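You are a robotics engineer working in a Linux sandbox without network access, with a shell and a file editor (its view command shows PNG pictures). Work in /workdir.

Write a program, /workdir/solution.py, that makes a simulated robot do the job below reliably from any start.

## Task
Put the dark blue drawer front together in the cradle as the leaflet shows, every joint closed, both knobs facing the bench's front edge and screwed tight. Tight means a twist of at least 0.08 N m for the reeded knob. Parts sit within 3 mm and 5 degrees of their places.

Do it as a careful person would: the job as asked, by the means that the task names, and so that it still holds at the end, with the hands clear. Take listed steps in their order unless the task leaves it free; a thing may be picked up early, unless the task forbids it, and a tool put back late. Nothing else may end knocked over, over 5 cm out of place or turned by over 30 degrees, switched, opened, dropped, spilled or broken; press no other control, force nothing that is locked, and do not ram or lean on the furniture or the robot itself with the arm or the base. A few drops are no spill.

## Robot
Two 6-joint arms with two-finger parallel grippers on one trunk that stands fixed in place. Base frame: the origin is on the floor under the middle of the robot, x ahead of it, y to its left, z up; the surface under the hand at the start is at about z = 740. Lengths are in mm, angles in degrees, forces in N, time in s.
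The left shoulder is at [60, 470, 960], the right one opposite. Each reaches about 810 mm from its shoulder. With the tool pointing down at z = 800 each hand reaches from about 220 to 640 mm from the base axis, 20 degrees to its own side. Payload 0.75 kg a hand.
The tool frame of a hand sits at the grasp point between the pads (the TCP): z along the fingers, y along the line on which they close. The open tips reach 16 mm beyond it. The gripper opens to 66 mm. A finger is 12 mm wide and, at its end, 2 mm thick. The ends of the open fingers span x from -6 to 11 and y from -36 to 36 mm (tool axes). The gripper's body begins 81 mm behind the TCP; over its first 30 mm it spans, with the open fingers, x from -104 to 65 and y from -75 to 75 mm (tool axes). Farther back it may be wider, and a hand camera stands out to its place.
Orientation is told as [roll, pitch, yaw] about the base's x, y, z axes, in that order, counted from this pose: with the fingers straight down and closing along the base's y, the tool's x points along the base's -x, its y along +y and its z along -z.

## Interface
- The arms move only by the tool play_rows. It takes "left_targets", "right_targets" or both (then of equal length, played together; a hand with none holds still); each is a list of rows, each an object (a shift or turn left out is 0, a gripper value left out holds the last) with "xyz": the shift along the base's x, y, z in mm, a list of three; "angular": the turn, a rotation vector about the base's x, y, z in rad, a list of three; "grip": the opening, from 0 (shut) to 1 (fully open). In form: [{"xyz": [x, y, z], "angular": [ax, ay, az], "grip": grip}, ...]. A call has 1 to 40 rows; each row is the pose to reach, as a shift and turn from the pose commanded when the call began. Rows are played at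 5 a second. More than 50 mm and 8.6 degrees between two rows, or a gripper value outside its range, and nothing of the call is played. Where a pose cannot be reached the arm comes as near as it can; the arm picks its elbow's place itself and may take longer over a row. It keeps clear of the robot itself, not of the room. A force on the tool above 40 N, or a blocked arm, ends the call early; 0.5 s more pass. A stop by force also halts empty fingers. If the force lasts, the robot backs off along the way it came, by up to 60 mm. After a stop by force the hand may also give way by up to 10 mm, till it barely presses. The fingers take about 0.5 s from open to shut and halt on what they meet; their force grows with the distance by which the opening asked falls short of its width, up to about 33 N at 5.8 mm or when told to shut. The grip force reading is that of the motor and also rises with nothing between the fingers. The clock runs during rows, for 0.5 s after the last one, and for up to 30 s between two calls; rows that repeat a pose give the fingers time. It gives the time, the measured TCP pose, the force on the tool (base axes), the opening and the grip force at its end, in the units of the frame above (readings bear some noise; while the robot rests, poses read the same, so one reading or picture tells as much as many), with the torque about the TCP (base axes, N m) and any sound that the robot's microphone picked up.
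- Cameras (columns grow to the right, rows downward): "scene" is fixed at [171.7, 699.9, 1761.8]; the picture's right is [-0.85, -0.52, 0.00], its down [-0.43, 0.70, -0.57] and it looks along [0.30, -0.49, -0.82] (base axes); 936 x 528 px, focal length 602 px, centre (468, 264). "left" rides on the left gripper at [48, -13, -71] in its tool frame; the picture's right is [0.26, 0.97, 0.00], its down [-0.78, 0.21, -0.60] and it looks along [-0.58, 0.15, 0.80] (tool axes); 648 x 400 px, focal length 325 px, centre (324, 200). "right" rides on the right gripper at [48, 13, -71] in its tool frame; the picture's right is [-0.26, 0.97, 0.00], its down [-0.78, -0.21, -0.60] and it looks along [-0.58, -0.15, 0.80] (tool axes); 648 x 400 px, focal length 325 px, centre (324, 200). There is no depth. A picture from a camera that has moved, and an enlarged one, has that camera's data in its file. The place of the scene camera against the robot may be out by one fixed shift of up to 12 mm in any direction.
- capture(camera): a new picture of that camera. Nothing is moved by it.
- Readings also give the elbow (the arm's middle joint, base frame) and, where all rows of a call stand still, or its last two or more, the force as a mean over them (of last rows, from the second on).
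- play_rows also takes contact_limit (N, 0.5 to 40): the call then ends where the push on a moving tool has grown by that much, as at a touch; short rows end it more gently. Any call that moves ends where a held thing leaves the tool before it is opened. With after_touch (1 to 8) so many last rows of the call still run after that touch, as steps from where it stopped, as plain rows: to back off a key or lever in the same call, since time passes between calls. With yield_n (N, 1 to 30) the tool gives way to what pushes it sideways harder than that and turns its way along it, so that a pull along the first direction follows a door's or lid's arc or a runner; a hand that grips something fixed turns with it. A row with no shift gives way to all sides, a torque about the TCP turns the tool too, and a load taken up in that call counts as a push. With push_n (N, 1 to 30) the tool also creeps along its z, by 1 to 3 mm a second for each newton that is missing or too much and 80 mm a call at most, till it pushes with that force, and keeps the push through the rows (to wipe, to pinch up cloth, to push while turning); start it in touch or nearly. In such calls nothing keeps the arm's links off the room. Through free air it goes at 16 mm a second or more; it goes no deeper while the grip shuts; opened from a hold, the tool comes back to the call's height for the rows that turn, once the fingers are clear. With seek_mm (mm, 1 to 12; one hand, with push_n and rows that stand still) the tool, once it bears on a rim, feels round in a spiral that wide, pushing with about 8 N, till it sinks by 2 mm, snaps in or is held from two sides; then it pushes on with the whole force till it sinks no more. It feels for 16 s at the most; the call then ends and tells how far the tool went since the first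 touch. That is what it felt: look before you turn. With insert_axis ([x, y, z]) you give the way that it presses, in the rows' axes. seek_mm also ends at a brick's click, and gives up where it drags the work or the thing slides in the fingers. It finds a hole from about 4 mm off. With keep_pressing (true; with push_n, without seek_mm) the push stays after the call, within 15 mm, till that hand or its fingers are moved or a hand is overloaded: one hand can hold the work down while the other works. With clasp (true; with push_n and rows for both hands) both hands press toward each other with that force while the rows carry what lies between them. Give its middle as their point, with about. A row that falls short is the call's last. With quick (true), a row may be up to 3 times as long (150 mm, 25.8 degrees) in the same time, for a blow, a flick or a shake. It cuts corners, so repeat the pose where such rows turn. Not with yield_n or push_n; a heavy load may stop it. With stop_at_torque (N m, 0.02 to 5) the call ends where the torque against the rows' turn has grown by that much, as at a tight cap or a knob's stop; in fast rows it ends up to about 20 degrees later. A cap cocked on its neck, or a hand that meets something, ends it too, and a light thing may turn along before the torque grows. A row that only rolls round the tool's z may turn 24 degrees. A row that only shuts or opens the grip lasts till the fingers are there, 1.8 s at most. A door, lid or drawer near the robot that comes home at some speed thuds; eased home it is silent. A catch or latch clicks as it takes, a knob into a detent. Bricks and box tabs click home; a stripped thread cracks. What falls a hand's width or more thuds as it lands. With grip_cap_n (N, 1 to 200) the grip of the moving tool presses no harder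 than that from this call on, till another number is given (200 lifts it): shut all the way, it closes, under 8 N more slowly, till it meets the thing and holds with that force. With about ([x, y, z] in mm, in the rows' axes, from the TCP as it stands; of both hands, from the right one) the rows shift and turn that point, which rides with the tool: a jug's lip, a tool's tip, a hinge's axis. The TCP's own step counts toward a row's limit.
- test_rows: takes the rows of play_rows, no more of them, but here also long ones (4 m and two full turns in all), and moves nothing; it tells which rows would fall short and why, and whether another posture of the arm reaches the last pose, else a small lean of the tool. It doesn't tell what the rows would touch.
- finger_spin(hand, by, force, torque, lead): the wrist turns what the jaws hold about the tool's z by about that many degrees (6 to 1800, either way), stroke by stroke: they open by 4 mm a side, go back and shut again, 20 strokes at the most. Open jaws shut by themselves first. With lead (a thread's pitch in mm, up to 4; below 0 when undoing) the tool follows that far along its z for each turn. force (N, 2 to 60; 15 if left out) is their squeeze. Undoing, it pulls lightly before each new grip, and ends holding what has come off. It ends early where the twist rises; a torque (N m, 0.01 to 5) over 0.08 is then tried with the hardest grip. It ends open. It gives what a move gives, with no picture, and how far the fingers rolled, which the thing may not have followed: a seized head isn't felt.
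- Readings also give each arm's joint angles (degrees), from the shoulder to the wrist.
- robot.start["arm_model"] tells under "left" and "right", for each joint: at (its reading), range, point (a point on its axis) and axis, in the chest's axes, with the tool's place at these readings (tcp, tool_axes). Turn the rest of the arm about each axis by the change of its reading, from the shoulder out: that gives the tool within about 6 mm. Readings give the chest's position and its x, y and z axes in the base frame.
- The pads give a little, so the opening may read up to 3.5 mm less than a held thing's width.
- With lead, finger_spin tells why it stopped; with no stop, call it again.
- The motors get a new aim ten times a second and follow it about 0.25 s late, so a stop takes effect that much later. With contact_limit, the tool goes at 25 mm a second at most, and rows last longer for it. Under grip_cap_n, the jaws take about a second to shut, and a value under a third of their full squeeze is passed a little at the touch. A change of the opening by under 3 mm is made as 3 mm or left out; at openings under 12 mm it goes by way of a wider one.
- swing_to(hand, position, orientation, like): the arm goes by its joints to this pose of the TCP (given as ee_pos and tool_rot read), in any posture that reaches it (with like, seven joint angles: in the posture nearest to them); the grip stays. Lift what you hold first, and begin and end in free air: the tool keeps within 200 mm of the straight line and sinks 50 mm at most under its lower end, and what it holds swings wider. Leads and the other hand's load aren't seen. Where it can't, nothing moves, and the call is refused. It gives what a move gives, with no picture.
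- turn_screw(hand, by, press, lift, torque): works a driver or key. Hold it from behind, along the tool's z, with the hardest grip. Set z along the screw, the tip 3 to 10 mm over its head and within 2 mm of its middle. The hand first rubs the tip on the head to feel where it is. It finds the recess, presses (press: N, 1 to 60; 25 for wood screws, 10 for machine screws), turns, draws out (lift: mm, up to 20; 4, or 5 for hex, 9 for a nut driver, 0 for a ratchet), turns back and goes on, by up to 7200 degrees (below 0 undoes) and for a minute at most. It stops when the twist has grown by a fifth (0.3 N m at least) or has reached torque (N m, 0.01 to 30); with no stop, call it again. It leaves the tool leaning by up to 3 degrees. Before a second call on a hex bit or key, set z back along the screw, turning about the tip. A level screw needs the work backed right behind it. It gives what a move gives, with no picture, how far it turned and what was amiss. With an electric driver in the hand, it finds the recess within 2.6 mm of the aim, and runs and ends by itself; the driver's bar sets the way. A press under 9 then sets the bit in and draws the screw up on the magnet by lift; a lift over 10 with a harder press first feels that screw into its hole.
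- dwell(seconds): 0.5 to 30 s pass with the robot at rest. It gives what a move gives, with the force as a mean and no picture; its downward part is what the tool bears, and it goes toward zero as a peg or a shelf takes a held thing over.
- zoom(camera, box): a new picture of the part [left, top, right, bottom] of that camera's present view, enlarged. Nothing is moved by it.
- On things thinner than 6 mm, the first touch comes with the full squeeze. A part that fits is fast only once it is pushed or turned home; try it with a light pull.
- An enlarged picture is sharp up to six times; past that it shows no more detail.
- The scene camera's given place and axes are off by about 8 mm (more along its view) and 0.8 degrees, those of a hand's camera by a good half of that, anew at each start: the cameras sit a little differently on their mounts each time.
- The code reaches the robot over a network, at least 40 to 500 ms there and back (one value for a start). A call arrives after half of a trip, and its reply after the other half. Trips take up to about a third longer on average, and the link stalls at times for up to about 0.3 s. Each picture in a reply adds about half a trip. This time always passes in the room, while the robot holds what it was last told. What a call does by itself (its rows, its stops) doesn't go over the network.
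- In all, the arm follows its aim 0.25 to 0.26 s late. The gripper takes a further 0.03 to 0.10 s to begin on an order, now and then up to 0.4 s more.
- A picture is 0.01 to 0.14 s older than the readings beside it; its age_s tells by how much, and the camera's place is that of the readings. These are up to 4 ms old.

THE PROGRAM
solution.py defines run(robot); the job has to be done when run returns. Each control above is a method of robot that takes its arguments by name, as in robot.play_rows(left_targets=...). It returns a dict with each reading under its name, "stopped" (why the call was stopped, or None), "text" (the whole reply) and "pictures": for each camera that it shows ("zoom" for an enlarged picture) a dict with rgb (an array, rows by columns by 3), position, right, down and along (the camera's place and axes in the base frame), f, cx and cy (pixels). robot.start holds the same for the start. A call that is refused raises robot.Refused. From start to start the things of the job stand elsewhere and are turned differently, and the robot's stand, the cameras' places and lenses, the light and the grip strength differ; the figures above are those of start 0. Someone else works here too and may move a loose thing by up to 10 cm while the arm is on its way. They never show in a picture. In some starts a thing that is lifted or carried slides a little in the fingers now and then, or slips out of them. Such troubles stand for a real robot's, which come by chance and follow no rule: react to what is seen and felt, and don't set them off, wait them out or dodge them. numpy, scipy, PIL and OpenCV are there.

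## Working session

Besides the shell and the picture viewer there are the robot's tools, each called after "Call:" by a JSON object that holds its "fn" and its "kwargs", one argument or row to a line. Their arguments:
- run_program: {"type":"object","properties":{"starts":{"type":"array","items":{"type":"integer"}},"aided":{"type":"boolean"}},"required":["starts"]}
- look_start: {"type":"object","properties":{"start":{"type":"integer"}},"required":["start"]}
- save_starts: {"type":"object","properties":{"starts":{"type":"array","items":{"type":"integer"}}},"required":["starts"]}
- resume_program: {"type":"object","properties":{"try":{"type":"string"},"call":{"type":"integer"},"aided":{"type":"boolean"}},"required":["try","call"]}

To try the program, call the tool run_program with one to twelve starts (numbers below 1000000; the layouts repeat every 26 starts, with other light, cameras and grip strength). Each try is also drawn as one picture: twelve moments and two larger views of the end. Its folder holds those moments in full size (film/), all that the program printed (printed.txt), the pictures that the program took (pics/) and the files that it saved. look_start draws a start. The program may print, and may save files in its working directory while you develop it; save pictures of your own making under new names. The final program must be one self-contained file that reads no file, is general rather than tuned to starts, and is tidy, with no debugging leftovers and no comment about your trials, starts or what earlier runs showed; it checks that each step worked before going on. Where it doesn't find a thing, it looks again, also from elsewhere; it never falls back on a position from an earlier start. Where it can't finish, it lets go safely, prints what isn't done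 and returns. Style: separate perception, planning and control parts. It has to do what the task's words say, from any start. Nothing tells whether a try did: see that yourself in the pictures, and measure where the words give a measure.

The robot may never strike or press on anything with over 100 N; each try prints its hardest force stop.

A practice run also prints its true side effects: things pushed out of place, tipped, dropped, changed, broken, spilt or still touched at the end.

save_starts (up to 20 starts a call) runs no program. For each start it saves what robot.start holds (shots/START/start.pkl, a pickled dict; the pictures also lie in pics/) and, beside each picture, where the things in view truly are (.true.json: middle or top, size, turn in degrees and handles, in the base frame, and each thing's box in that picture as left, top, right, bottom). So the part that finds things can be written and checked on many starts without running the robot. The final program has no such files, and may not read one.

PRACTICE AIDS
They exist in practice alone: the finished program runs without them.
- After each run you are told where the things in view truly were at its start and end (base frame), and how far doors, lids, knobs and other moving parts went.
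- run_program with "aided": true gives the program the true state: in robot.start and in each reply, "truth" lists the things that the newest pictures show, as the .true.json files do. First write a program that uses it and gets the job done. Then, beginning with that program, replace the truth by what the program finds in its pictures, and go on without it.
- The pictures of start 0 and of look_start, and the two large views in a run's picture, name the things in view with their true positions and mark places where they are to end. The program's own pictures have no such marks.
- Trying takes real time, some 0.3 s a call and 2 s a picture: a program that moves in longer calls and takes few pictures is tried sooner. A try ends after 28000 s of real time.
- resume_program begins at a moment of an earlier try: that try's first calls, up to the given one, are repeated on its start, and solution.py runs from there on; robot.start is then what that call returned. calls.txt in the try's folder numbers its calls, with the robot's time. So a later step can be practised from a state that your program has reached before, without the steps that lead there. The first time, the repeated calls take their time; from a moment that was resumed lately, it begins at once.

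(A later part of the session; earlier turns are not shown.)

```bash
cd /workdir && cat dev/f_scene.py
```

```text
# ======================================================================================
# Perception: the scene as it is known
# ======================================================================================


class Thing:
    """A thing of the job. It lies loose, is held by a hand, or is placed in the cradle."""

    def __init__(self, name, family, kind):
        self.name, self.family, self.kind, self.frame = name, family, kind, Frame(name)
        self.holder, self.grasp, self.placed = None, None, False
        self.grooves, self.identified = {}, family not in ("rail", "upright")


class Scene:
    """The things, the arms' true postures and the cameras' true places."""

    NUMBERS = {"rail": 2, "panel": 2, "upright": 3, "cradle": 1, "knob": 2}
    SCENE_CAMERA = spread(0.8, (10, 10, 16))
    PROOF = {"rail": 0.65, "panel": 0.65, "upright": 0.65, "cradle": 0.65, "knob": 0.52}

    def __init__(self, start):
        self.belief, self.things, self.fallen = Belief(), [], set()
        self.names, self.balances = itertools.count(), {}
        self.tools, self.opening, self.q = {}, {}, {}
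        for hand in SIDE:
            self.belief.put(hand, np.zeros(13), ToolFrame.ERRORS)
            self.belief.put(hand + " play", np.zeros(6), ToolFrame.PLAY)
            self.belief.put(hand + " camera", nominal_mount(hand), spread(0.4, (2.8, 2.8, 4.5)))
            self.tools[hand] = ToolFrame(hand, hand + " play", joint_angles(hand, tool_reading(start, hand)), 0)
        self.belief.put("scene camera", camera_reading(start["pictures"]["scene"]), self.SCENE_CAMERA)

    def read(self, q, opening):
        """Takes in the arms' readings."""
        self.opening = dict(opening)
        for hand, tool in self.tools.items():
            travel = np.abs(q[hand] - tool.q)
            if travel.max() > 0.2 * DEG:
                self.belief.fade(tool.play, np.exp(-travel / (8 * DEG) - travel.max()), ToolFrame.PLAY)
                self.belief.loosen(hand, 0.02 * np.sqrt(min(travel.max(), 1)) * ToolFrame.ERRORS)
            tool.q, tool.torques = q[hand], Posture(hand, q[hand]).weight_torques(*self.load(hand))

    @property
    def cradle(self):
        return next((thing for thing in self.things if thing.kind is CRADLE), None)

    def held(self, hand):
        return next((thing for thing in self.things if thing.holder == hand), None)

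    def load(self, hand):
        thing = self.held(hand)
        return (thing.kind.mass, self.belief.values[thing.name][:3, 3]) if thing else (0.0, np.zeros(3))

    def pose(self, thing):
        return self.belief.pose(thing.frame)

    def tool(self, hand):
        return self.belief.pose(self.tools[hand])

    def camera(self, name):
        return Frame(name + " camera", self.tools.get(name))

    def readings_for(self, hand, tool):
        """The joint readings at which the tool truly has this pose; None if it is out of reach."""
        q = joint_angles(hand, shifted(tool, -self.belief.values[hand][10:]))
        if q is None:
            return None
        return q - self.tools[hand].slack(self.belief.values, Posture(hand, q).weight_torques(*self.load(hand)))

    def loose(self, family=None):
        return [t for t in self.things if not (t.placed or t.holder) and family in (None, t.family)]

    def missing(self):
        return [family for family, number in self.NUMBERS.items()
                if sum(thing.family == family for thing in self.things) < number]

    def add(self, family, kind, T, sigma):
        thing = Thing(f"{family} {next(self.names)}", family, kind)
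        self.belief.put(thing.name, T, sigma)
        self.things.append(thing)
        return thing

    def remove(self, thing):
        """Forgets a thing, and whatever sits on it."""
        for child in [t for t in self.things if t.frame.parent is thing.frame]:
            self.remove(child)
        if thing.holder or thing.placed:
            self.fallen.add(thing.family)
        self.things.remove(thing)
        self.belief.drop(thing.name)

    def turn(self, thing, by):
        """Gives a held thing other axes, in which it looks the same."""
        self.belief.turn(thing.name, by)
        thing.grasp = thing.grasp.turned(inverse(by))

    def attach(self, thing, parent, T, sigma):
        thing.frame.parent = parent
        self.belief.put(thing.name, T, sigma)

    def hold(self, hand, thing, grasp):
        """Notes that a hand has shut on a thing, which squares it and centres it between the pads."""
        T = self.belief.relative(thing.frame, self.tools[hand])[0]
        closing, spot = T[:3, :3] @ grasp.tool[:3, 1], apply(T, grasp.tool[:3, 3])
        if thing.kind is KNOB or grasp.swivels:
            closing, spot = unit(EY - T[1, 0] * T[:3, 0]), apply(T, grasp.tool[0, 3] * EX)
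        square = rotation(cross(closing, EY))
        T = pose(square @ T[:3, :3], square @ (T[:3, 3] - spot) + spot * (1, 0, 1))
        thing.holder, thing.grasp, thing.placed = hand, grasp, False
        self.attach(thing, self.tools[hand], T, spread((1.2, 1.5, 1.2), (1.5, 0.8, 1.5), T[:3, :3].T))

    def let_go(self, thing):
        """Notes that a thing now rests on the bench."""
        thing.holder = thing.grasp = None
        self.attach(thing, None, self.pose(thing), spread(1, 1.2))

    def seat(self, thing, base, offset):
        """Notes that a thing now sits in its joint on another, though perhaps not quite home."""
        thing.holder, thing.grasp, thing.placed = None, None, True
        self.attach(thing, base.frame, offset, spread(0.6, (0.5, 0.7, 2.5)))

    def sway(self):
        """Notes that the front may have leant over a little in its cradle, and its parts in their joints."""
        def lean(things, degrees, height):
            twist = degrees * DEG * np.r_[EY, cross(height * EZ, EY)]
            self.belief.loosen_together({t.name: np.linalg.solve(twists(values[t.name]), twist) for t in things})

        values = self.belief.values
        for rail in [t for t in self.things if t.placed and t.frame.parent is self.cradle.frame]:
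            parts = [t for t in self.things if t.frame.parent is rail.frame]
            lean([rail], 1.2, PLATE + 10)
            lean(parts, 0.6, RAIL_HEIGHT / 2 - 5)
            for part in parts:
                lean([part], 0.4 if part.family == "upright" else 0.15, RAIL_HEIGHT / 2 - 5)

    # Views

    def robot_bodies(self, tools):
        bodies = []
        for hand, tool in tools.items():
            posture = Posture(hand, tool.q)
            bodies += [(Fixed(pose(None, side * self.opening[hand] / 2 * EY), tool), shape)
                       for side, shape in FINGERS.items()]
            bodies += [(tool, HAND_BODY), (Fixed(posture.fore_frame), FOREARM_BODY),
                       (Fixed(posture.upper_frame), UPPER_ARM_BODY)]
        return bodies + [(None, ROBOT_BASE), (None, BENCH_TOP)]

    def view(self, camera, raw, zoomed=False, lasting=False):
        """A view of a new picture. A lasting one stays valid when the arms have moved on."""
        picture = Picture(raw, self.balances.get(camera) if zoomed else None)
        self.balances[camera] = picture.balance
        tools = self.tools
        if lasting:
            tools = {hand: ToolFrame(hand, tool.play, tool.q, tool.torques) for hand, tool in tools.items()}
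            if camera in tools:
                tools[camera].play = f"past play {next(self.names)}"
                self.belief.put(tools[camera].play, np.zeros(6), ToolFrame.PLAY)
        return View(picture, Frame(camera + " camera", tools.get(camera)), self.robot_bodies(tools))

    def forget_views(self):
        for name in [name for name in self.belief.values if name.startswith("past play")]:
            self.belief.drop(name)

    def bodies(self):
        return [(thing.frame, thing.kind.shape) for thing in self.things]

    def fit(self, views, things, sweep=True):
        bodies = self.bodies()
        return Fit(self.belief, [view.with_bodies(bodies) for view in views], [t.frame for t in things]).run(sweep)

    def place_camera(self, hand, view):
        """Finds where a hand's camera truly sits, from the fingers that it sees."""
        fingers = [frame for frame, shape in view.bodies
                   if shape in FINGERS.values() and frame.parent is view.camera.parent]
        name = hand + " camera"
        for scale in (1.0, 0.3):
            self.belief.put(name, self.belief.values[name], scale * spread(0.4, (2.8, 2.8, 4.5)))
            fit = Fit(self.belief, [view], fingers, 12).run()
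            fit.accept()
        self.belief.loosen(name, spread(0.1, 0.3))
        return min(fit.support(finger)[0] for finger in fingers) > 0.5

    def track(self, views, watched):
        """Takes in some views; returns those of the watched things that they don't show where they should be."""
        rest = [thing for thing in self.things if thing not in watched]
        fit = self.fit(views, rest)
        found, expected = fit.total()
        if found >= 0.5 * expected:
            fit.accept()
            for thing in [thing for thing in self.loose() if thing in rest]:
                share, count = fit.support(thing.frame)
                if share < 0.25 and 20 < count < found and not self._follow(views, thing):
                    self.remove(thing)
        return [thing for thing in watched if not self._follow(views, thing)]

    def _follow(self, views, thing):
        """Finds a thing again that may have slid a little, slid by more, or been turned."""
        before, usual = self.belief.state(), None
        best = (0.35 if thing.holder else 0.5, None)
        for start, size, handicap, enough in list(self._guesses(thing)):
            if best[0] > enough:
                break
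            self.belief.values[thing.name] = before[0][thing.name] @ start
            self.belief.loosen(thing.name, self._slide_doubt(thing, size))
            fit = self.fit(views, [thing])
            found, expected = fit.counts[thing.frame]
            usual = expected if usual is None else usual
            score = found / max(expected, usual, 1) - handicap * (1 + 30 / (found + 10))
            score -= np.clip(0.003 * (fit.surprise() - 20), 0, 0.12)
            if usual <= 8:
                score = bool(thing.holder or thing.placed) - handicap
            if score > best[0]:
                fit.accept()
                best = (score, self.belief.state())
            self.belief.restore(before)
        self.belief.restore(best[1] or before)
        return bool(best[1])

    def _guesses(self, thing):
        """Where a thing may be: a move in its axes, a doubt, a handicap, and the score that makes the guess needless."""
        yield np.eye(4), 0.4, 0, 1
        yield np.eye(4), 5, 0.045, 0.93
        if thing.kind is PANEL and (thing.grasp.swivels if thing.holder else not thing.placed):
            yield pose(rot_x(np.pi / 2)), 5, 0.06, 0.91
        if thing.kind is KNOB and thing in self.loose():
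            T = self.pose(thing)
            yield from ((inverse(T) @ there, 4, 0.07, 0.78) for there in tumbled(KNOB, T))
            return
        pivots = [pose(R) for R in (rot_z(np.pi / 2), np.eye(3), rot_x(np.pi / 2))]
        if thing.holder:
            pivots = [inverse(self.belief.values[thing.name])] + pivots[:thing.grasp.swivels]
        for angle, pivot in itertools.product((15, -15, 30, -30, 45, -45)[:6 if thing.holder else 2], pivots):
            yield pivot @ pose(rot_y(angle * DEG)) @ inverse(pivot), 5, 0.15, 0.6

    def _slide_doubt(self, thing, size):
        if not thing.holder:
            rolls = thing.kind is KNOB and not thing.placed
            turn, shift = ((0.2, 0.2, 2), (1, 1, 0.2)) if rolls else ((0.4, 0.4, 1), 1)
            return size * spread(turn, shift, self.pose(thing)[:3, :3].T)
        root = spread((0.3 * size, size, 0.3 * size), (size, 0.2 * size, size), self.belief.values[thing.name][:3, :3].T)
        rocks = thing.kind is KNOB
        return np.c_[root, spread(size * np.array([2 * thing.grasp.swivels, rocks, rocks]), 0)]

    # Telling parts apart

    @staticmethod
    def narrow_face(thing, side):
        """A narrow long face of a rail or upright: its normal and a grid of points across and along it."""
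        normal, along = (side * EZ, 130 * EY) if thing.family == "rail" else (side * EY, 40 * EZ)
        return normal, 22.5 * normal + np.arange(-8, 9)[:, None, None] * EX + np.linspace(-1, 1, 15)[:, None] * along

    def read_grooves(self, view, thing):
        """Notes for each narrow face that the view shows well whether it has the dark stripe of a groove."""
        T, camera = self.pose(thing), self.belief.pose(view.camera)
        placed = [(self.belief.pose(frame), shape) for frame, shape in self.bodies() + view.bodies]
        for side in (-1, 1):
            normal, points = self.narrow_face(thing, side)
            pixels, depth = view.picture.pixels(camera, apply(T, points))
            lips = pixels[[0, -1]].reshape(-1, 2)
            met = first_hits(camera[:3, 3], view.picture.rays(camera, lips), placed)[0]
            shown = ((np.abs(met - depth[[0, -1]].ravel()) < 2) & view.picture.shows(lips, 2)).reshape(2, -1).all(0)
            sight = apply(inverse(T), camera[:3, 3]) - points[8]
            shown &= (np.abs(sight[:, 0]) < 1.6 * sight @ normal) & (np.linalg.norm(pixels[0] - pixels[-1], axis=1) > 11)
            if shown.sum() >= 4:
                profile = view.picture.read(pixels[:, shown])[..., 0].mean(1)
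                dip = min(profile[k] / min(profile[1:k].max(), profile[k + 1:-1].max()) for k in range(4, 13))
                thing.grooves.setdefault(side, []).append(dip)

    def grooved(self, thing, side):
        """Whether a narrow face has a groove; None if that isn't known."""
        dip = np.median(thing.grooves.get(side, [0.6]))
        return None if 0.5 < dip < 0.7 else bool(dip < 0.6)

    def identify(self):
        """Settles each rail's and upright's kind and which way round it lies; returns the faces still to be seen."""
        unseen = []
        for thing in self.loose("rail") + self.loose("upright"):
            faces = {side: self.grooved(thing, side) for side in (-1, 1)}
            kinds = [t.kind for t in self.things if t.family == "upright" and t is not thing and t.identified]
            one_groove = thing.family == "rail" or MUNTIN in kinds or False in faces.values()
            if thing.identified:
                continue
            if thing.family == "upright" and (all(faces.values()) or kinds.count(STILE) == 2):
                thing.kind, thing.identified = MUNTIN, True
            elif one_groove and faces[-1] != faces[1]:
                thing.kind, thing.identified = RAIL if thing.family == "rail" else STILE, True
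                if faces[-1] or faces[1] is False:
                    self.belief.turn(thing.name, HALF_TURN_X)
            else:
                unseen += [(thing, side) for side in (-1, 1) if faces[side] is None or faces[-1] is faces[1] is False]
                continue
            return self.identify()
        return unseen

    # Finding things

    def bench_map(self, views):
        sights = []
        for view in views:
            camera = self.belief.pose(view.camera)
            placed = [(self.belief.pose(frame), shape) for frame, shape in view.bodies + self.bodies()
                      if shape is not BENCH_TOP and shape is not CRADLE.shape]
            sights.append((view.picture, camera, silhouette(view.picture, camera, placed)))
        return BenchMap(sights)

    def relax(self, share):
        """Forgets a share of what is known of the cameras and of where things are."""
        for hand in SIDE:
            self.belief.loosen(hand, share * ToolFrame.ERRORS)
        self.belief.loosen("scene camera", share * self.SCENE_CAMERA)
        for thing in self.things:
            if thing.frame.parent is None:
                self.belief.loosen(thing.name, share * self._rest_doubt(thing.family, self.pose(thing), 5, 12))

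    def align(self, view):
        """Corrects a camera's pose by the things known so far; False if it belies them, None if it shows too little."""
        fit = self.fit([view], self.things)
        found, expected = fit.total()
        if found < max(0.65 * expected, 25):
            return None if expected < 40 else False
        fit.accept()
        self.relax(0.1)
        return True

    def survey(self, views):
        """Finds what is missing. Takes in each view as soon as known things tie it to the others, or else on trust."""
        tied, rest = [], sorted(views, key=lambda view: view.camera.parent is not None)
        while rest:
            verdicts = {view: self.align(view) for view in rest}
            blank = [view for view in rest if verdicts[view] is None]
            fresh = [view for view in rest if verdicts[view]] or blank[:1 if self.missing() else None]
            if not fresh:
                break
            tied, rest = tied + fresh, [view for view in rest if view not in fresh]
            self._refit(tied)
            self.discover(tied if self.things else fresh)
        self._refit(tied)
        if self.missing():
            self.discover(tied, thorough=True)
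            self._refit(tied)
        self._review(tied)
        return tied

    def start_over(self):
        """Forgets the loose things, an empty cradle, and what they have taught about the cameras."""
        for thing in self.loose():
            self.remove(thing)
        if self.things == [self.cradle]:
            self.remove(self.cradle)
        self.relax(1.0)

    def _review(self, views):
        """Seeks anew each part that the views bear out poorly; it stays as it was unless it turns up with a better fit."""
        fit = self.fit(views, self.things, False)
        for thing in [thing for thing in self.things if thing.kind is not CRADLE and not thing.holder]:
            share, count = fit.support(thing.frame)
            if thing in self.things and count > 10 and share < (0.4 if thing.placed else self.PROOF[thing.family] + 0.25):
                things, state = list(self.things), self.belief.state()
                self.remove(thing)
                self._refit(views)
                self.discover(views, thorough=thing.placed or thing.family in self.fallen)
                again = self._refit(views)
                shares = [again.support(t.frame)[0] for t in self.loose(thing.family) if t not in things]
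                if max(shares, default=0) < share + 0.05:
                    self.things = things
                    self.belief.restore(state)

    def _refit(self, views):
        """Fits everything anew to some views, and forgets the loose things that they don't bear out."""
        self.relax(0.5 * bool(self.things))
        fit = self.fit(views, self.things, False)
        wide = Fit(self.belief, fit.views, fit.wanted).reach_out().run(False)
        fit = max(fit, wide, key=lambda fit: fit.total()[0])
        fit.accept()
        for thing in self.loose():
            share, count = fit.support(thing.frame)
            if share < self.PROOF[thing.family] + 0.05 and count > 8:
                self.remove(thing)
        return fit

    def discover(self, views, thorough=False):
        """Looks for all missing things in some views, the large ones first; if thorough, also for tumbled ones."""
        for family in self.missing():
            while family in self.missing():
                best = (self.PROOF[family], None)
                for kind, T, slant in self._candidates(self.bench_map(views), family, thorough):
                    for turn in (0, np.pi / 2) if kind is PANEL else (0,):
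                        best = max(best, self._try(views, family, kind, T @ pose(rot_x(turn)), slant), key=lambda b: b[0])
                    if best[0] > 0.93:
                        break
                if best[1] is None:
                    break
                self._adopt(views[0].camera, family, *best[1:])

    def _candidates(self, bench, family, thorough):
        """Kinds and poses that a missing thing may have, the likeliest first, each with the doubt of its slant."""
        matches = sorted(((score, pattern.kind, T) for pattern in PATTERNS[family]
                          for score, T in bench.match(pattern, 3) if score > pattern.least), key=lambda match: -match[0])
        yield from ((kind, T, 0) for _, kind, T in matches)
        for slant in [1] * (family == "knob" and family in self.fallen) + [5] * (thorough and family != "cradle"):
            yield from ((kind, there, slant) for _, kind, T in matches[:3] for there in tumbled(kind, T))

    @staticmethod
    def _rest_doubt(family, T, turn, shift, slant=0):
        tilt, up = np.maximum({"panel": (5, 6), "cradle": (0.02, 0.05)}.get(family, (0.5, 0.5)), slant)
        return spread((tilt, tilt, turn), (shift, shift, up), T[:3, :3].T)

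    def _try(self, views, family, kind, T, slant):
        """How well a thing fits the views when it lies about like this: a score, its kind, pose and doubt."""
        before = self.belief.state()
        self.belief.cov *= 0.02
        turn = 10 if kind is KNOB else 2.5 + slant / 2
        thing = self.add(family, kind, T, self._rest_doubt(family, T, turn, 3.5 + slant / 3, slant))
        fit = self.fit(views, [thing]).run(False)
        fit.accept()
        share, count = fit.support(thing.frame)
        T, doubt = self.pose(thing), np.linalg.cholesky(self.belief.doubt(thing.frame))
        self.things.remove(thing)
        self.belief.restore(before)
        score = share * count / (count + 2) - 0.03 * np.sqrt(slant)
        possible = T[0, 3] > BENCH_FRONT - 12 and (kind is CRADLE or not self._occupied(kind, T))
        return score * possible, kind, T, doubt

    def _adopt(self, camera, family, kind, T, doubt):
        """Takes in a new thing, whose pose is known as that camera sees it."""
        thing = self.add(family, kind, T, self._rest_doubt(family, T, 15, 80))
        thing.placed = kind is CRADLE
        self.belief.observe(thing.frame, camera, inverse(self.belief.pose(camera)) @ T,
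                            np.c_[2 * doubt, spread((3, 3, 0), (0, 0, 30), T[:3, :3].T)])
        self._lay_flat(thing)

    def _occupied(self, kind, T):
        """Whether a part at this pose would have its core in another one, or reach well into the cradle."""
        def inside(points, thing, blocks, depth):
            points = apply(inverse(self.pose(thing)) @ T, points)
            return any((np.abs(points - centre) < half - depth).all(1).any() for centre, half in blocks)

        core = (kind.probes + kind.blocks[0][0]) / 2
        return any(inside(kind.probes, thing, CRADLE.blocks, 5) if thing.kind is CRADLE
                   else inside(core, thing, thing.kind.blocks[:1], 0) for thing in self.things)

    def _lay_flat(self, thing):
        """Takes a part that lies nearly flat on the bench to lie exactly so."""
        T = self.pose(thing)
        up = np.round(T[2, :3])
        if T[2, :3] @ up > np.cos(1.5 * DEG) and np.abs(up).sum() == 1:
            flat = pose(rotation(cross(T[:3, :3] @ up, EZ)) @ T[:3, :3], T[:3, 3])
            height = apply(flat, thing.kind.probes)[:, 2].min() - BENCH_Z
            if abs(height) < 2.5:
                self.belief.observe(thing.frame, None, shifted(flat, -height * EZ),
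                                    spread((0.2, 0.2, 40), (50, 50, 0.3), T[:3, :3].T))
```

```bash
cd /workdir && cat dev/d_belief.py
```

```text
# ======================================================================================
# Perception: the joint estimate of all poses and of the robot's own errors
# ======================================================================================


def as_root(sigma):
    """A root of a covariance, from standard deviations or as it is given."""
    return np.diag(sigma) if np.ndim(sigma) == 1 else sigma


def spread(turn, shift, axes=np.eye(3)):
    """A root of a pose's covariance, from its deviations (degrees and mm) about and along some axes."""
    root = np.zeros((6, 6))
    root[:3, :3], root[3:, 3:] = axes * np.multiply(turn, DEG), axes * shift
    return root


class Belief:
    """Named values (poses or vectors) with one covariance. A pose varies by a turn and shift in its own axes."""

    def __init__(self):
        self.values, self.slots, self.cov = {}, {}, np.zeros((0, 0))

    def put(self, name, value, sigma):
        """Sets a value that owes nothing to the others."""
        self.drop(name)
        root = as_root(sigma)
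        n, size = len(self.cov), len(root)
        self.values[name], self.slots[name] = value, slice(n, n + size)
        self.cov = np.pad(self.cov, (0, size))
        self.cov[n:, n:] = root @ root.T

    def drop(self, name):
        if name in self.slots:
            gone = self.slots.pop(name)
            size = gone.stop - gone.start
            del self.values[name]
            self.cov = np.delete(np.delete(self.cov, gone, 0), gone, 1)
            self.slots = {key: slice(s.start - size, s.stop - size) if s.start > gone.start else s
                          for key, s in self.slots.items()}

    def loosen(self, name, sigma):
        root = as_root(sigma)
        self.cov[self.slots[name], self.slots[name]] += root @ root.T

    def loosen_together(self, changes):
        """Adds one doubt that changes several named values at once."""
        column = np.zeros(len(self.cov))
        for name, change in changes.items():
            column[self.slots[name]] = change
        self.cov = self.cov + np.outer(column, column)

    def turn(self, name, by):
        """Gives a pose other axes of its own."""
        slot, change = self.slots[name], twists(inverse(by))
        self.values[name] = self.values[name] @ by
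        self.cov[slot, :] = change @ self.cov[slot, :]
        self.cov[:, slot] = self.cov[:, slot] @ change.T

    def fade(self, name, keep, sigma):
        """Keeps only a share of what is known of a vector that is otherwise as uncertain as sigma."""
        slot = self.slots[name]
        self.values[name] = keep * self.values[name]
        self.cov[slot, :] *= keep[:, None]
        self.cov[:, slot] *= keep
        self.loosen(name, sigma * np.sqrt(1 - keep ** 2))

    def varied(self, step):
        values = {}
        for name, value in self.values.items():
            part = step[self.slots[name]]
            values[name] = value + part if value.ndim == 1 else value @ pose(rotation(part[:3]), part[3:])
        return values

    def state(self):
        return dict(self.values), dict(self.slots), self.cov.copy()

    def restore(self, state):
        self.values, self.slots, self.cov = dict(state[0]), dict(state[1]), state[2].copy()

    def locate(self, frame, values=None, known=None):
        """A frame's pose, and its twist for a change of each of the belief's numbers."""
        known = {} if known is None else known
        if frame not in known:
            if frame is None:
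                known[frame] = np.eye(4), np.zeros((6, len(self.cov)))
            else:
                values = values or self.values
                known[frame] = frame.place(values, self.slots, *self.locate(frame.parent, values, known))
        return known[frame]

    def pose(self, frame):
        return self.locate(frame)[0]

    def relative(self, frame, against):
        """A frame's pose in another, and the rates of its turn about and shift along its own axes."""
        (T, J), (base, base_rates) = self.locate(frame), self.locate(against)
        return inverse(base) @ T, np.linalg.solve(twists(T), J - base_rates)

    def doubt(self, frame, against=None):
        """The covariance of a frame's pose in another."""
        rates = self.relative(frame, against)[1]
        return rates @ self.cov @ rates.T

    def observe(self, frame, against, measured, sigma):
        """Takes in a measurement of a frame's pose in another."""
        T, rates = self.relative(frame, against)
        error = inverse(T) @ measured
        gain = self.cov @ rates.T @ np.linalg.inv(rates @ self.cov @ rates.T + as_root(sigma) @ as_root(sigma).T)
        self.values = self.varied(gain @ np.r_[rotation_vector(error[:3, :3]), error[:3, 3]])
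        self.cov = self.cov - gain @ rates @ self.cov
        self.cov = (self.cov + self.cov.T) / 2


class Frame:
    """A frame that stands in its parent (None: the base) at a pose of the belief."""

    def __init__(self, name, parent=None):
        self.name, self.parent = name, parent

    def place(self, values, slots, T, J):
        T, J = T @ values[self.name], J.copy()
        J[:, slots[self.name]] += twists(T)
        return T, J


class Fixed:
    """A frame at a known pose in its parent."""

    def __init__(self, T, parent=None):
        self.T, self.parent = T, parent

    def place(self, values, slots, T, J):
        return T @ self.T, J


class ToolFrame:
    """The true tool frame of an arm at some joint readings.

    The arm's errors are offsets and give of the joints and a shift of the shoulder; `play` names
    the small errors of the joints that change with every move.
    """

    ERRORS = np.r_[np.array([0.9, 0.5, 0.5, 2.6, 0.8, 1.4]) * DEG, np.array([0.05, 0.12, 0.5, 0.4]) * DEG, 3, 3, 3]
    PLAY = np.array([0.06, 0.06, 0.08, 0.14, 0.08, 0.14]) * DEG
    parent = None

    def __init__(self, hand, play, q, torques):
        self.hand, self.play, self.q, self.torques = hand, play, q, torques

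    def slack(self, values, torques):
        """How far the joints truly are from their readings."""
        errors = values[self.hand]
        return errors[:6] + np.r_[0, errors[6:10], 0] * torques + values[self.play]

    def place(self, values, slots, T, J):
        posture = Posture(self.hand, self.q + self.slack(values, self.torques))
        rates, J = posture.twists(), J.copy()
        J[:, slots[self.hand]] = np.c_[rates, (rates * self.torques)[:, 1:5], np.eye(6)[:, 3:]]
        J[:, slots[self.play]] = rates
        return shifted(posture.tool, values[self.hand][10:]), J


class View:
    """A picture with its camera's frame and the (frame, shape) pairs of all that may show in it."""

    def __init__(self, picture, camera, bodies):
        self.picture, self.camera, self.bodies = picture, camera, bodies

    def with_bodies(self, bodies):
        return View(self.picture, self.camera, self.bodies + bodies)


class Fit:
    """Moves the belief till the edges of the wanted frames lie on the edges in the views."""

    INDEPENDENT_POINTS = 30

    def __init__(self, belief, views, wanted, spacing=9):
        self.belief, self.views, self.wanted, self.spacing = belief, views, wanted, spacing
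        self.prior = np.linalg.inv(belief.cov)
        self.root = np.linalg.cholesky(belief.cov)
        self.step = np.zeros(len(belief.cov))
        self.information = self.prior
        self.counts = {frame: np.zeros(2) for frame in wanted}

    def run(self, sweep=True):
        self._sample()
        if sweep and self._sweep([[0, 1, 2]], 50):
            self._sample()
            self._sweep([[k] for k in range(6)], 97)
            self._sample()
        for reach, tolerances in ((8, (4.0, 2.5, 1.5)), (4, (1.2, 0.8, 0.7))):
            if reach == 4:
                self._sample()
            for edges in self.edges:
                edges.search(reach, self.spacing)
            for tolerance in tolerances:
                self._descend(tolerance)
        return self

    def reach_out(self):
        """Draws the belief toward edges that lie far off, as the ends of long things may."""
        for tolerances in ((16, 12), (8, 6)):
            self._sample()
            for edges in self.edges:
                edges.search(tolerances[0] + 6, self.spacing)
            for tolerance in tolerances:
                self._descend(tolerance)
        return self

    def total(self):
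        """The numbers of all strong edge points that were found and that were expected."""
        return sum(self.counts.values(), np.zeros(2))

    def support(self, frame):
        """The share of a frame's expected strong edge points that were found in place, and their number."""
        found, expected = self.counts[frame]
        return found / max(expected, 1), expected

    def surprise(self):
        """The square of how far the fit has moved the belief, in standard deviations."""
        return self.step @ self.prior @ self.step

    def accept(self):
        self.belief.values = self.belief.varied(self.step)
        cov = np.linalg.inv(self.information)
        self.belief.cov = (cov + cov.T) / 2

    def _placed(self):
        values, known = self.belief.varied(self.step), {}
        return lambda frame: self.belief.locate(frame, values, known)

    def _sample(self):
        locate = self._placed()
        self.seen, self.edges = [], []
        for view in self.views:
            wanted = [b for b, (frame, _) in enumerate(view.bodies) if frame in self.wanted]
            placed = [(locate(frame)[0], shape) for frame, shape in view.bodies]
            edges = Edges(view.picture, locate(view.camera)[0], placed, wanted, self.spacing)
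            if len(edges.body):
                self.seen.append(view)
                self.edges.append(edges)

    def _linearise(self, view, edges, locate):
        numbers = np.unique(edges.body)
        camera, camera_rate = locate(view.camera)
        shift, rates = edges.linearise(camera, {b: locate(view.bodies[b][0])[0] for b in numbers})
        return shift, rates, {b: locate(view.bodies[b][0])[1] - camera_rate for b in numbers}

    def _sweep(self, groups, percentile):
        """Tries a grid along each group of the belief's most telling doubts; False if they are too small for that.

        A grid is fine enough for the given percentile of the points.
        """
        locate, movers = self._placed(), []
        for view, edges in zip(self.seen, self.edges):
            _, rates, relative = self._linearise(view, edges, locate)
            mover = np.zeros((len(rates), 2, len(self.step)))
            for b, J in relative.items():
                mover[edges.body == b] = rates[edges.body == b] @ (J @ self.root)
            movers.append(mover)
        if sum(map(len, movers)) < 6:
            return False
        across = np.vstack([np.einsum("nc,nck->nk", e.normal, m) for e, m in zip(self.edges, movers)])
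        modes = np.linalg.svd(across, full_matrices=False)[2][:6]
        moves = np.abs(across @ modes.T)
        sizes = np.maximum(np.percentile(moves, percentile, axis=0), np.sqrt((moves ** 2).mean(0))) + 1e-6
        if sizes.max() < 2:
            return False
        start, best = modes @ np.linalg.solve(self.root, self.step), np.zeros(6)
        for group in groups:
            pitch = max(1.5, (np.prod(np.maximum(6 * sizes[group], 2)) / 2500) ** (1 / len(group)))
            ticks = [np.arange(-int(3 * s / pitch), int(3 * s / pitch) + 1) * pitch / s if k in group else [best[k]]
                     for k, s in enumerate(sizes)]
            grid = np.array(list(itertools.product(*ticks)))
            grid = grid[(grid[:, group] ** 2).sum(1) < 10]
            score = sum(edges.agreement(np.einsum("nck,gk->ngc", mover @ modes.T, grid), 0.8 + pitch * 0.8)
                        for edges, mover in zip(self.edges, movers))
            best = grid[np.argmax(score / len(across) - 0.002 * ((grid + start) ** 2).sum(1))]
        self.step = self.step + self.root @ (best @ modes)
        return True

    def _descend(self, tolerance):
        locate = self._placed()
        information, pull = self.prior.copy(), -self.prior @ self.step
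        self.counts = {frame: np.zeros(2) for frame in self.wanted}
        for view, edges in zip(self.seen, self.edges):
            shift, rates, relative = self._linearise(view, edges, locate)
            rows = np.einsum("nc,nck->nk", edges.normal, rates)
            noise = np.hypot(0.4, edges.blur * edges.picture.f / edges.depth)
            ways, trust = edges.misfit(shift, np.hypot(tolerance, 2 * noise))
            weight = trust / noise ** 2
            for b, J in relative.items():
                own = edges.body == b
                weighted = rows[own].T * weight[own] * min(1, self.INDEPENDENT_POINTS / own.sum())
                information += J.T @ (weighted @ rows[own]) @ J
                pull += J.T @ (weighted @ ways[own])
                self.counts[view.bodies[b][0]] += (trust[own & edges.sure] > 0.2).sum(), (own & edges.sure).sum()
        self.information = information
        self.step = self.step + np.linalg.solve(information, pull)
```

```bash
cd /workdir && sed -n 445,479p runs/026_start32/log.txt | cut -c1-170; for s in 49 50; do echo == $s; grep -E "TIGHTEN|SETBACK|INSERT (left|right) knob|INSPECT|!|RESEAT|TIGHT" runs/026_start$s/log.txt | cut -c1-330 | sed 's/(the readings.*//' | head -22; done
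```

```text
[633 809] PICK knob 70 right w30 at[-30.   1.  -2.] z[ 0.9 -0.2  0.3] x[ 0.3  0.5 -0.8] cost 6.3 q [24. 44. 71.  3. 46. -5.] right knob
[635 812]     look knob 70 d1.4/0.3 0/0 49/53 45/48   ERR [-4.  -2.  -0.9]
[637 814]     look knob 70 d0.4/0.5 0/0 51/55 51/54   ERR [-4.2 -1.6 -0.9]
[642 819]     look knob 70 d0.5/0.6 0/0 57/57   ERR [-5.1 -2.  -2.4]
[642 819]   held w30 at[-30.   1.  -2.] z[ 0.9 -0.2  0.3] x[ 0.3  0.5 -0.8] width 28.8
[642 819] INSERT right knob right cost 1.3 q [ 72.  56.  56. -77.  68. -73.]
[645 829]     look knob 70 d0.1/0.1 91/95 53/56   ERR [-0.1  0.7 -0.7]
[651 845]     look knob 70 d0.5/0.6 164/171 91/93   ERR [-1.   0.1 -0. ]
[651 845]     lift 24.7..25.0 aside 1.5 [-24.8   1.4   0.3] rot [ 0.1 -0.4  0.5] lean -0.3 F [-1. -5.  2.]
[654 846]     look knob 70 d0.1/0.1 160/165 86/91   ERR [-1.3  0.3 -0.1]
[654 846]     lift 16.1..16.2 aside 0.2 [-16.1  -0.2  -0.1] rot [ 0.1 -0.   0.4] lean -0.2 F [ -6. -17.   4.]
[654 846]   STEP right knob 12.0 [0. 0. 0.]
[655 848]     lift 8.8..8.9 aside 1.7 [-8.9  1.7 -0.1] rot [0.1 0.1 0.2] lean -0.2 F [ -8. -17.   5.]
[657 848]     look knob 70 d0.1/0.1 148/151 86/89   ERR [-0.4  0.1  0.9]
[657 848]     lift 10.4..10.9 aside 1.7 [-10.6   1.7  -0.3] rot [ 0.  -1.1  0.2] lean 1.1 F [ -8. -17.   5.]
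[662 852]     settle [ 4.9  1.5 -1. ] [ 1.2  0.8 -4.4] [-2.1 -0.4 -1.5] [-1.   0.8  2.9] [-0.   0.5  1.9] [ 0.5 -0.6 -1.2] F [-2. -4.  3.]
[664 852]     look knob 70 d0.4/0.3 127/165 82/86   ERR [-1.2 -0.1  0.4]
[664 852]     lift 14.0..14.3 aside 1.4 [-14.2  -0.6  -1.1] rot [-0.3  0.6  0.1] lean 0.8 F [-2. -4.  3.]
[668 856]     settle [ 1.3 -0.7 -0.8] [ 0.3 -0.  -1.4] [ 0.2 -0.5 -1.1] [-0.   1.  -0.6] [ 0.3 -0.  -0.6] F [ 8. 19. -8.]
[670 856]     look knob 70 d0.4/0.2 124/161 82/87   ERR [-1.6 -0.4 -0.2]
[670 856]     lift 15.2..15.4 aside 0.7 [-15.3   0.1  -0.6] rot [0.  0.4 0.1] lean 0.6 F [ 8. 19. -8.]
[670 856]   STEP right knob 12.0 [0. 0. 0.]
[671 858]     lift 9.6..9.7 aside 4.5 [-9.7  0.9  4.4] rot [ 0.1 -0.1  0.1] lean 0.6 F [ -7. -17.   4.]
[672 859]     lift 3.4..3.8 aside 4.5 [-3.6 -1.6  4.1] rot [-0.2 -0.8  0.3] lean 0.6 F [-8.  5.  2.]
[674 859]     look knob 70 d0.6/0.9 105/143 87/90   ERR [-0.2  0.5  0.1]
[674 859]     lift 4.9..5.6 aside 4.9 [-5.3 -1.9  4.3] rot [-0.7 -1.9 -0. ] lean 1.0 F [-8.  5.  2.]
[674 859]   PUSH right knob 5
[674 859]     lift 4.9..5.6 aside 4.9 [-5.3 -1.9  4.3] rot [-0.7 -1.9 -0. ] lean 1.0 F [-8.  5.  2.]
[675 861]     lift 6.0..6.1 aside 0.6 [-6.  -0.4  0.3] rot [-0.2 -0.2  0.1] lean 1.0 F [ -6. -14.   3.]
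[676 862]     lift -2.8..-2.4 aside 5.3 [ 2.6 -2.   4.8] rot [-0.4 -1.   0.1] lean 1.0 F [-14.  -3.   2.]
[678 862]     look knob 70 d3.0/7.4 148/157 62/99 95/99   ERR [-0.8  0.4  0.7]
[678 862]     lift 3.7..4.3 aside 2.4 [-4.  -1.7  1.4] rot [-0.6  1.   0.6] lean 6.4 F [-14.  -3.   2.]
[684 871]     look knob 70 d11.9/17.1 48/156 21/87 36/95 75/88   ERR [-1.9  0.2  0.9]
[685 873] checkpoint
[685 873] TIGHTEN right knob
== 49
[467 531] INSERT right knob right cost 0.1 q [ 67.  37.  96. -85.  69. -82.]
[497 575] TIGHTEN right knob
[575 699] TIGHT False
[593 718] TIGHT False
[609 734] TIGHT True
[621 758] INSPECT [] [] 0.1 [-0.2  0.1 -0.1] [-0.   0.4 -0.4] [-0.3 -0.2  0.6] [0.5 0.9 0.4] [ 0.7 -0.6 -1.6] [-0.6 -0.5 -0.8] [ 0.1  0.4 -0.1] [-1.2  0.7 -0.6]
[630 773] INSERT left knob left cost 0.2 q [  64.   31.  114. -123.   57.   33.]
[653 806] TIGHTEN left knob
[669 834] SETBACK Setback("the hand doesn't get to the rail") ['tighten', 'steady', 'close_on']
[674 844] SETBACK Lost("the rail isn't where it should be") ['check_front', 'inspect', 'expect']
[695 880] INSPECT [] ['bottom rail', 'left stile', 'right stile', 'muntin', 'top rail', 'left knob'] 14.4 [-0.8  0.4 -0.3] [-7.4  0.5  1.2] [-6.   0.6  0. ] [-7.3  0.7  1.3] [-1.6 -0.4 -0.7] [-2.4 -0.6 -2. ] [-14.4   1.4  -0.1] [-13.4  -0.2  -1.3] [-3.2  0.8 -2.1]
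[696 882] TIGHTEN left knob
[921 1210]   ! play_rows stopped in row 18 (left hand): the force on the tool passed its limit at 54 N 
[1004 1328]   ! play_rows None | right hand out of reach, approached as far as the arm can: row 1 (row 1: the arm is stretched; short by 13.0 mm and 1.0 degrees) stops so far: 1, the hardest at 54 N
[1005 1329] SETBACK Setback("the right arm can't reach") ['tighten', 'release', 'open_and_leave', 'glide', 'line']
[1009 1339] INSPECT [] ['left panel', 'top rail'] 3.8 [ 1.   0.6 -1.1] [-1.5  1.1  0.1] [-1.   0.4  1.1] [-0.9  0.5  0.5] [ 5.5  0.7 -1.8] [ 2.8  0.5 -2.3] [-3.8  1.1  0.4] [-1.6  0.3 -1.9] [ 1.4  2.6 -2.2]
[1010 1340] TIGHTEN left knob
[1037 1380]   ! play_rows stopped in row 18 (left hand): the held thing left the tool; the commanded pose is now the measured one | stops so far: 1, the hardest at 54 N stopped in row 18 (left hand): the held thing left the tool; the commanded pose is now the measured one
[1201 1626]   ! play_rows stopped in row 15 (left hand): the held thing left the tool; the commanded pose is now the measured one | stops so far: 1, the hardest at 54 N stopped in row 15 (left hand): the held thing left the tool; the commanded pose is now the measured one
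[1321 1806] SETBACK Setback("the left knob doesn't get tight") ['tighten', 'screw']
[1326 1816] INSPECT [] ['top rail'] 3.8 [ 0.6  0.3 -0.6] [-1.6  0.5  1.1] [-1.1 -0.1  1. ] [-1.4 -0.1  1.6] [ 1.5 -0.  -0.8] [ 0.1 -0.3 -1.5] [-3.8  1.1  0.4] [-2.4  0.5 -1.4] [-1.4  1.9 -1.3]
[1327 1818] TIGHTEN left knob
== 50
[396 538] INSERT left knob left cost 0.1 q [  55.   23.  134. -139.   61.   46.]
[422 575] TIGHTEN left knob
[466 639]   ! play_rows stopped in row 1 (left hand): the force on the tool passed its limit at 40 N 
[474 656] SETBACK Setback('the arm was stopped: stopped in row 1 (left hand): the force on the tool passed its limit at 40 N (th ['tighten', 'screw', 'glide', 'follow']
[478 665] INSPECT [] ['right stile', 'left panel', 'right panel'] 0.5 [ 1.4 -1.3 -0.2] [ 3.6 -0.6 -0.3] [ 6.8 -2.   0.5] [ 1.4 -1.1 -0.2] [ 9.1  1.1 -1.3] [ 4.2 -1.3 -1.8] [-0.5 -0.8  0.4] [-3.7  0.8 -0.8]
[479 667] TIGHTEN left knob
[836 1216] SETBACK Setback("the left knob doesn't get tight") ['tighten', 'screw']
[840 1226] INSPECT [] ['left panel'] 0.3 [-0.4 -0.9  0.5] [ 0.4 -1.2  1.1] [ 0.1 -1.8  0.9] [-0.2 -1.4  0.7] [ 6.6  1.1 -0.5] [ 1.1 -1.2 -1.3] [-0.3 -1.6  0.4] [-0.2 -3.  -0.8]
[841 1228] TIGHTEN left knob
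[1201 1782] SETBACK Setback("the left knob doesn't get tight") ['tighten', 'screw']
[1205 1791] INSPECT [] ['left panel'] 0.1 [-0.5  0.5  0.7] [0.7 0.6 0.8] [-0.2 -0.   1.5] [-0.  -0.2  0.9] [ 7.7  2.6 -0.4] [ 0.8  0.5 -1.1] [ 0.1 -0.1 -0.2] [-0.6 -0.7 -0.9]
[1206 1793] TIGHTEN left knob
[1543 2344] SETBACK Setback("the left knob doesn't get tight") ['tighten', 'screw']
[1547 2352] INSPECT [] ['left panel'] 0.5 [-0.5 -1.2  0.3] [ 1.6 -1.5  0.7] [-0.2 -1.6  1.4] [ 0.2 -1.9  1.3] [ 8.5  0.6 -0.2] [ 0.4 -1.  -1.5] [-0.5 -2.4  0.4] [-0.1 -3.2 -0.9]
[1548 2353] TIGHTEN left knob
[1778 2709]   ! play_rows stopped in row 16 (left hand): the force on the tool passed its limit at 60 N 
[1840 2807]   ! play_rows stopped in row 16 (left hand): the held thing left the tool; the commanded pose is now the measured one | stops so far: 2, the hardest at 60 N stopped in row 16 (left hand): the held thing left the tool; the commanded pose is now the measured one
[1889 2883] SETBACK Setback("the left knob doesn't get tight") ['tighten', 'screw']
[1893 2890] INSPECT [] ['left panel', 'left knob'] 0.1 [ 0.7 -0.9 -0.1] [ 1.7 -0.8  0.5] [ 0.3 -1.5  2.1] [ 1.5 -2.   1. ] [10.8  1.4 -0.6] [ 1.7 -0.3 -1.8] [-0.1 -1.3  0. ] [ 0.5 -0.3 -1.3]
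[1894 2891] TIGHTEN left knob
[2217 3403] SETBACK Setback("the left knob doesn't get tight") ['tighten', 'screw']
[2221 3411] INSPECT [] ['left panel', 'left knob'] 0.6 [-0.5 -0.9  0.2] [ 0.  -1.4  1.5] [-0.4 -2.   2.4] [ 0.8 -1.7  1.4] [9.6 1.  0.1] [ 0.1 -1.2 -2.6] [-0.6 -2.5  0.2] [ 0.2 -2.5 -1.3]
```

```bash
cd /workdir && for s in 39 36; do echo == $s; grep -E "SETBACK|PICK|PASS|LAY|INSERT|INSPECT|!|RESEAT|TIGHT|survey|GONE" runs/026_start$s/log.txt | sed -E 's/ q \[[^]]*\]//; s/\(the readings.*//' | cut -c1-250 ; done
```

```text
== 39
[11 10] survey tied 8 of 8 mu15[333 200 750] mu22[402 241 750] mu29[515 209 749] kn32[471 336 740] ra36[ 399 -105  763] ra38[ 314 -153  750] pa41[ 574 -276  749] cr45[ 473 -107  740] pa51[ 478 -564  745] kn55[ 449 -349  740] [] 9s
[16 30] PICK rail 36 right w20 at[ 0. -4. 12.] z[ 0.   0.3 -1. ] x[0.  1.  0.3] cost 0.3 bottom rail
[24 42] INSERT bottom rail right cost 0.1
[52 63] SETBACK Setback("the bottom rail isn't home") ['fill', 'deliver', 'insert', 'fit', 'check_home']
[53 64] RESEAT bottom rail
[74 82] PICK upright 29 left w45 at[-8.  0. -6.] z[1.  0.  0.3] x[-0.3  0.   1. ] cost 0.5 left stile
[76 91] SETBACK Lost("the upright isn't where it should be") ['fill', 'pick', 'close_on', 'find', 'expect']
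[91 113] survey tied 8 of 8 st15[334 202 750] mu22[403 243 749] kn32[471 339 740] ra36[ 474 -105  774] ra38[ 316 -151  750] pa41[ 575 -273  750] cr45[ 474 -105  740] pa51[ 481 -561  743] kn55[ 450 -346  739] mu72[549 280 749] [] 5s
[94 123] PICK upright 72 left w45 at[-8.  0. -6.] z[1.  0.  0.3] x[-0.3  0.   1. ] cost 0.8 left stile
[102 138] INSERT left stile left cost 0.2
[132 168] PICK upright 15 left w45 at[-8.  0.  4.] z[1. 0. 0.] x[ 0.  0. -1.] cost 1.8 right stile
[141 182] PASS upright 15 w20 at[ -0.   4. -34.] z[0. 0. 1.] x[ 0. -1.  0.] cost 0.3 [387.2 -19.1 893.1]
[156 201] INSERT right stile right cost 0.0
[240 274] SETBACK Lost("the upright isn't where it should be") ['fill', 'deliver', 'insert', 'fit', 'find', 'expect']
[241 275] RESEAT right stile
[262 302] PICK upright 22 left w45 at[-8.  0.  4.] z[1. 0. 0.] x[ 0.  0. -1.] cost 1.9 muntin
[270 316] PASS upright 22 w20 at[ -0.  -4. -34.] z[0. 0. 1.] x[0. 1. 0.] cost 0.3 [353.2  32.3 862.1]
[286 340] INSERT muntin right cost 0.0
[318 368] PICK panel 51 right w5 at[-21.  -4.  -4.] z[1.  0.2 0.2] x[-0.3  0.7  0.7] cost 0.2 right panel
[326 384] INSERT right panel right cost 0.1
[359 418] PICK panel 41 right w5 at[-23.  -2.   1.] z[ 0.9  0.4 -0.2] x[ 0.5 -0.8  0.3] cost 1.2 left panel
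[367 434] INSERT left panel right cost 0.3
[408 482] PICK rail 38 left w45 at[-10. -31.  -0.] z[0.8 0.6 0. ] x[ 0.6 -0.8  0. ] cost 3.8 top rail
[418 501] PASS rail 38 w20 at[  0.   4. -12.] z[ 0.  -0.3  1. ] x[ 0.  -1.  -0.3] cost 0.3 [360.5  44.1 925.9]
[434 528] INSERT top rail right cost 0.0
[473 568] PICK knob 55 right w30 at[-30.  -1.   2.] z[ 0.9  0.2 -0.3] x[ 0.3 -0.5  0.8] cost 0.6 right knob
[482 588] INSERT right knob right cost 0.1
[506 618] TIGHTEN right knob
[600 769] TIGHT True
[613 792] INSPECT [] [] 2.0 [ 0.3 -0.1 -0.7] [-0.3  1.6 -1.2] [0.3 0.8 1.1] [-0.2  1.6 -0.4] [ 0.  2. -2.] [-0.2  0.3 -0.5] [-2.   1.6  0.7] [-1.3  2.4 -1.2]
[614 793] PICK knob 32 left w30 at[-30.  -0.  -3.] z[0.9 0.  0.3] x[ 0.3  0.  -0.9] cost 1.3 left knob
[622 805] INSERT left knob left cost 1.2
[693 878] SETBACK Setback("the left arm can't reach") ['fill', 'deliver', 'insert', 'fit', 'glide', 'line']
[694 879] LAY knob 32 [317.2 212.5 740. ] cost 1.1
[695 884]   ! play_rows stopped in row 4 (left hand): the held thing left the tool; the commanded pose is now the measured one | stopped in row 4 (left hand): the held thing left the tool; the commanded pose is now the measured one
[695 884] SETBACK Lost("the knob isn't where it should be") ['deliver', 'move_aside', 'lay_down', 'travel', 'follow']
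[710 906] survey tied 7 of 8 st15[ 476 -259  849] mu22[ 477 -101  846] ra36[ 471 -103  774] ra38[ 484 -101  920] pa41[476 -22 846] cr45[ 470 -103  740] pa51[ 477 -181  847] kn55[ 472 -179  847] st72[477  56 847] kn238[ 255 -653  751] [] 10s
[711 918] SETBACK Setback('no part for the left knob can be taken') ['fill']
[711 918] SETBACK Setback('no part for the left knob can be taken') ['fill']
== 36
[11 11] survey tied 8 of 8 ra12[399  30 763] ra16[321  27 750] pa21[568 -77 750] pa24[ 370 -312  758] cr28[474  -7 740] kn32[ 352 -447  740] mu37[396 299 750] mu44[520 293 750] mu50[309 315 751] kn54[464 451 740] [] 9s
[16 30] PICK panel 21 right w5 at[-23.  -0.  -2.] z[0.9 0.  0.5] x[ 0.5  0.  -0.9] cost 7.0 None
[25 42] LAY panel 21 [ 481.1 -532.2  744. ] cost 0.9
[35 59] PICK rail 12 left w20 at[ 0. 32. 12.] z[ 0.  -0.3 -1. ] x[ 0.  -1.   0.3] cost 1.3 bottom rail
[44 75] INSERT bottom rail left cost 0.6
[70 105] PICK upright 44 left w45 at[-8.  0. -6.] z[1.  0.  0.3] x[-0.3  0.   1. ] cost 0.2 left stile
[79 120] INSERT left stile left cost 0.1
[144 178] PICK upright 50 left w45 at[-8.  0.  6.] z[ 1.   0.  -0.3] x[-0.3  0.  -1. ] cost 1.9 right stile
[153 191] PASS upright 50 w20 at[ -0.   4. -34.] z[0. 0. 1.] x[ 0. -1.  0.] cost 0.4 [340.3 -84.9 914.8]
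[172 225] INSERT right stile right cost 0.0
[216 265] PICK upright 37 left w45 at[-8.  0. -6.] z[1.  0.  0.3] x[-0.3  0.   1. ] cost 0.6 muntin
[226 281] INSERT muntin left cost 0.5
[227 284]   ! play_rows stopped in row 6 (left hand): the held thing left the tool; the commanded pose is now the measured one | stopped in row 6 (left hand): the held thing left the tool; the commanded pose is now the measured one
[227 284] SETBACK Lost("the upright isn't where it should be") ['fill', 'deliver', 'insert', 'travel', 'follow']
[242 305] survey tied 8 of 8 ra12[474  -6 775] ra16[321  28 750] pa21[ 482 -533  743] pa24[ 371 -311  757] cr28[474  -6 740] kn32[ 353 -446  740] st44[472 151 847] st50[ 477 -165  846] kn54[462 452 741] mu68[416 295 750] [] 2s
[243 309] PICK upright 68 left w45 at[-8.  0. -6.] z[1.  0.  0.3] x[-0.3  0.   1. ] cost 1.1 muntin
[245 314] SETBACK Lost("the upright isn't where it should be") ['fill', 'pick', 'close_on', 'find', 'expect']
[260 336] survey tied 8 of 8 ra12[474  -6 775] ra16[321  28 750] pa21[ 482 -532  743] pa24[ 371 -311  758] cr28[474  -6 740] kn32[ 353 -446  740] st44[472 151 847] st50[ 477 -165  846] kn54[462 452 741] mu76[510 315 750] [] 1s
[261 339] PICK upright 76 left w45 at[-8.  0. -6.] z[1.  0.  0.3] x[-0.3  0.   1. ] cost 0.7 muntin
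[269 355] INSERT muntin left cost 0.5
[270 358]   ! play_rows stopped in row 7 (left hand): the held thing left the tool; the commanded pose is now the measured one | stopped in row 7 (left hand): the held thing left the tool; the commanded pose is now the measured one
[270 358] SETBACK Lost("the upright isn't where it should be") ['fill', 'deliver', 'insert', 'travel', 'follow']
[285 379] survey tied 8 of 8 ra12[474  -6 774] ra16[321  29 750] pa21[ 482 -532  742] pa24[ 371 -311  757] cr28[474  -6 740] kn32[ 353 -445  740] st44[471 151 847] st50[ 477 -164  846] kn54[462 453 741] mu88[584 301 750] [] 2s
[286 383] SETBACK Setback('no part for the muntin can be taken') ['fill']
[286 383] SETBACK Setback('no part for the muntin can be taken') ['fill']
[300 406] survey tied 8 of 8 ra12[473  -5 775] ra16[320  29 750] pa21[ 482 -532  743] pa24[ 371 -310  758] cr28[473  -5 740] kn32[ 353 -445  740] st44[471 151 847] st50[ 476 -164  846] kn54[460 453 741] mu88[584 301 750] [] 1s
[301 410] SETBACK Setback('no part for the muntin can be taken') ['fill']
[301 410] SETBACK Setback('no part for the muntin can be taken') ['fill']
```

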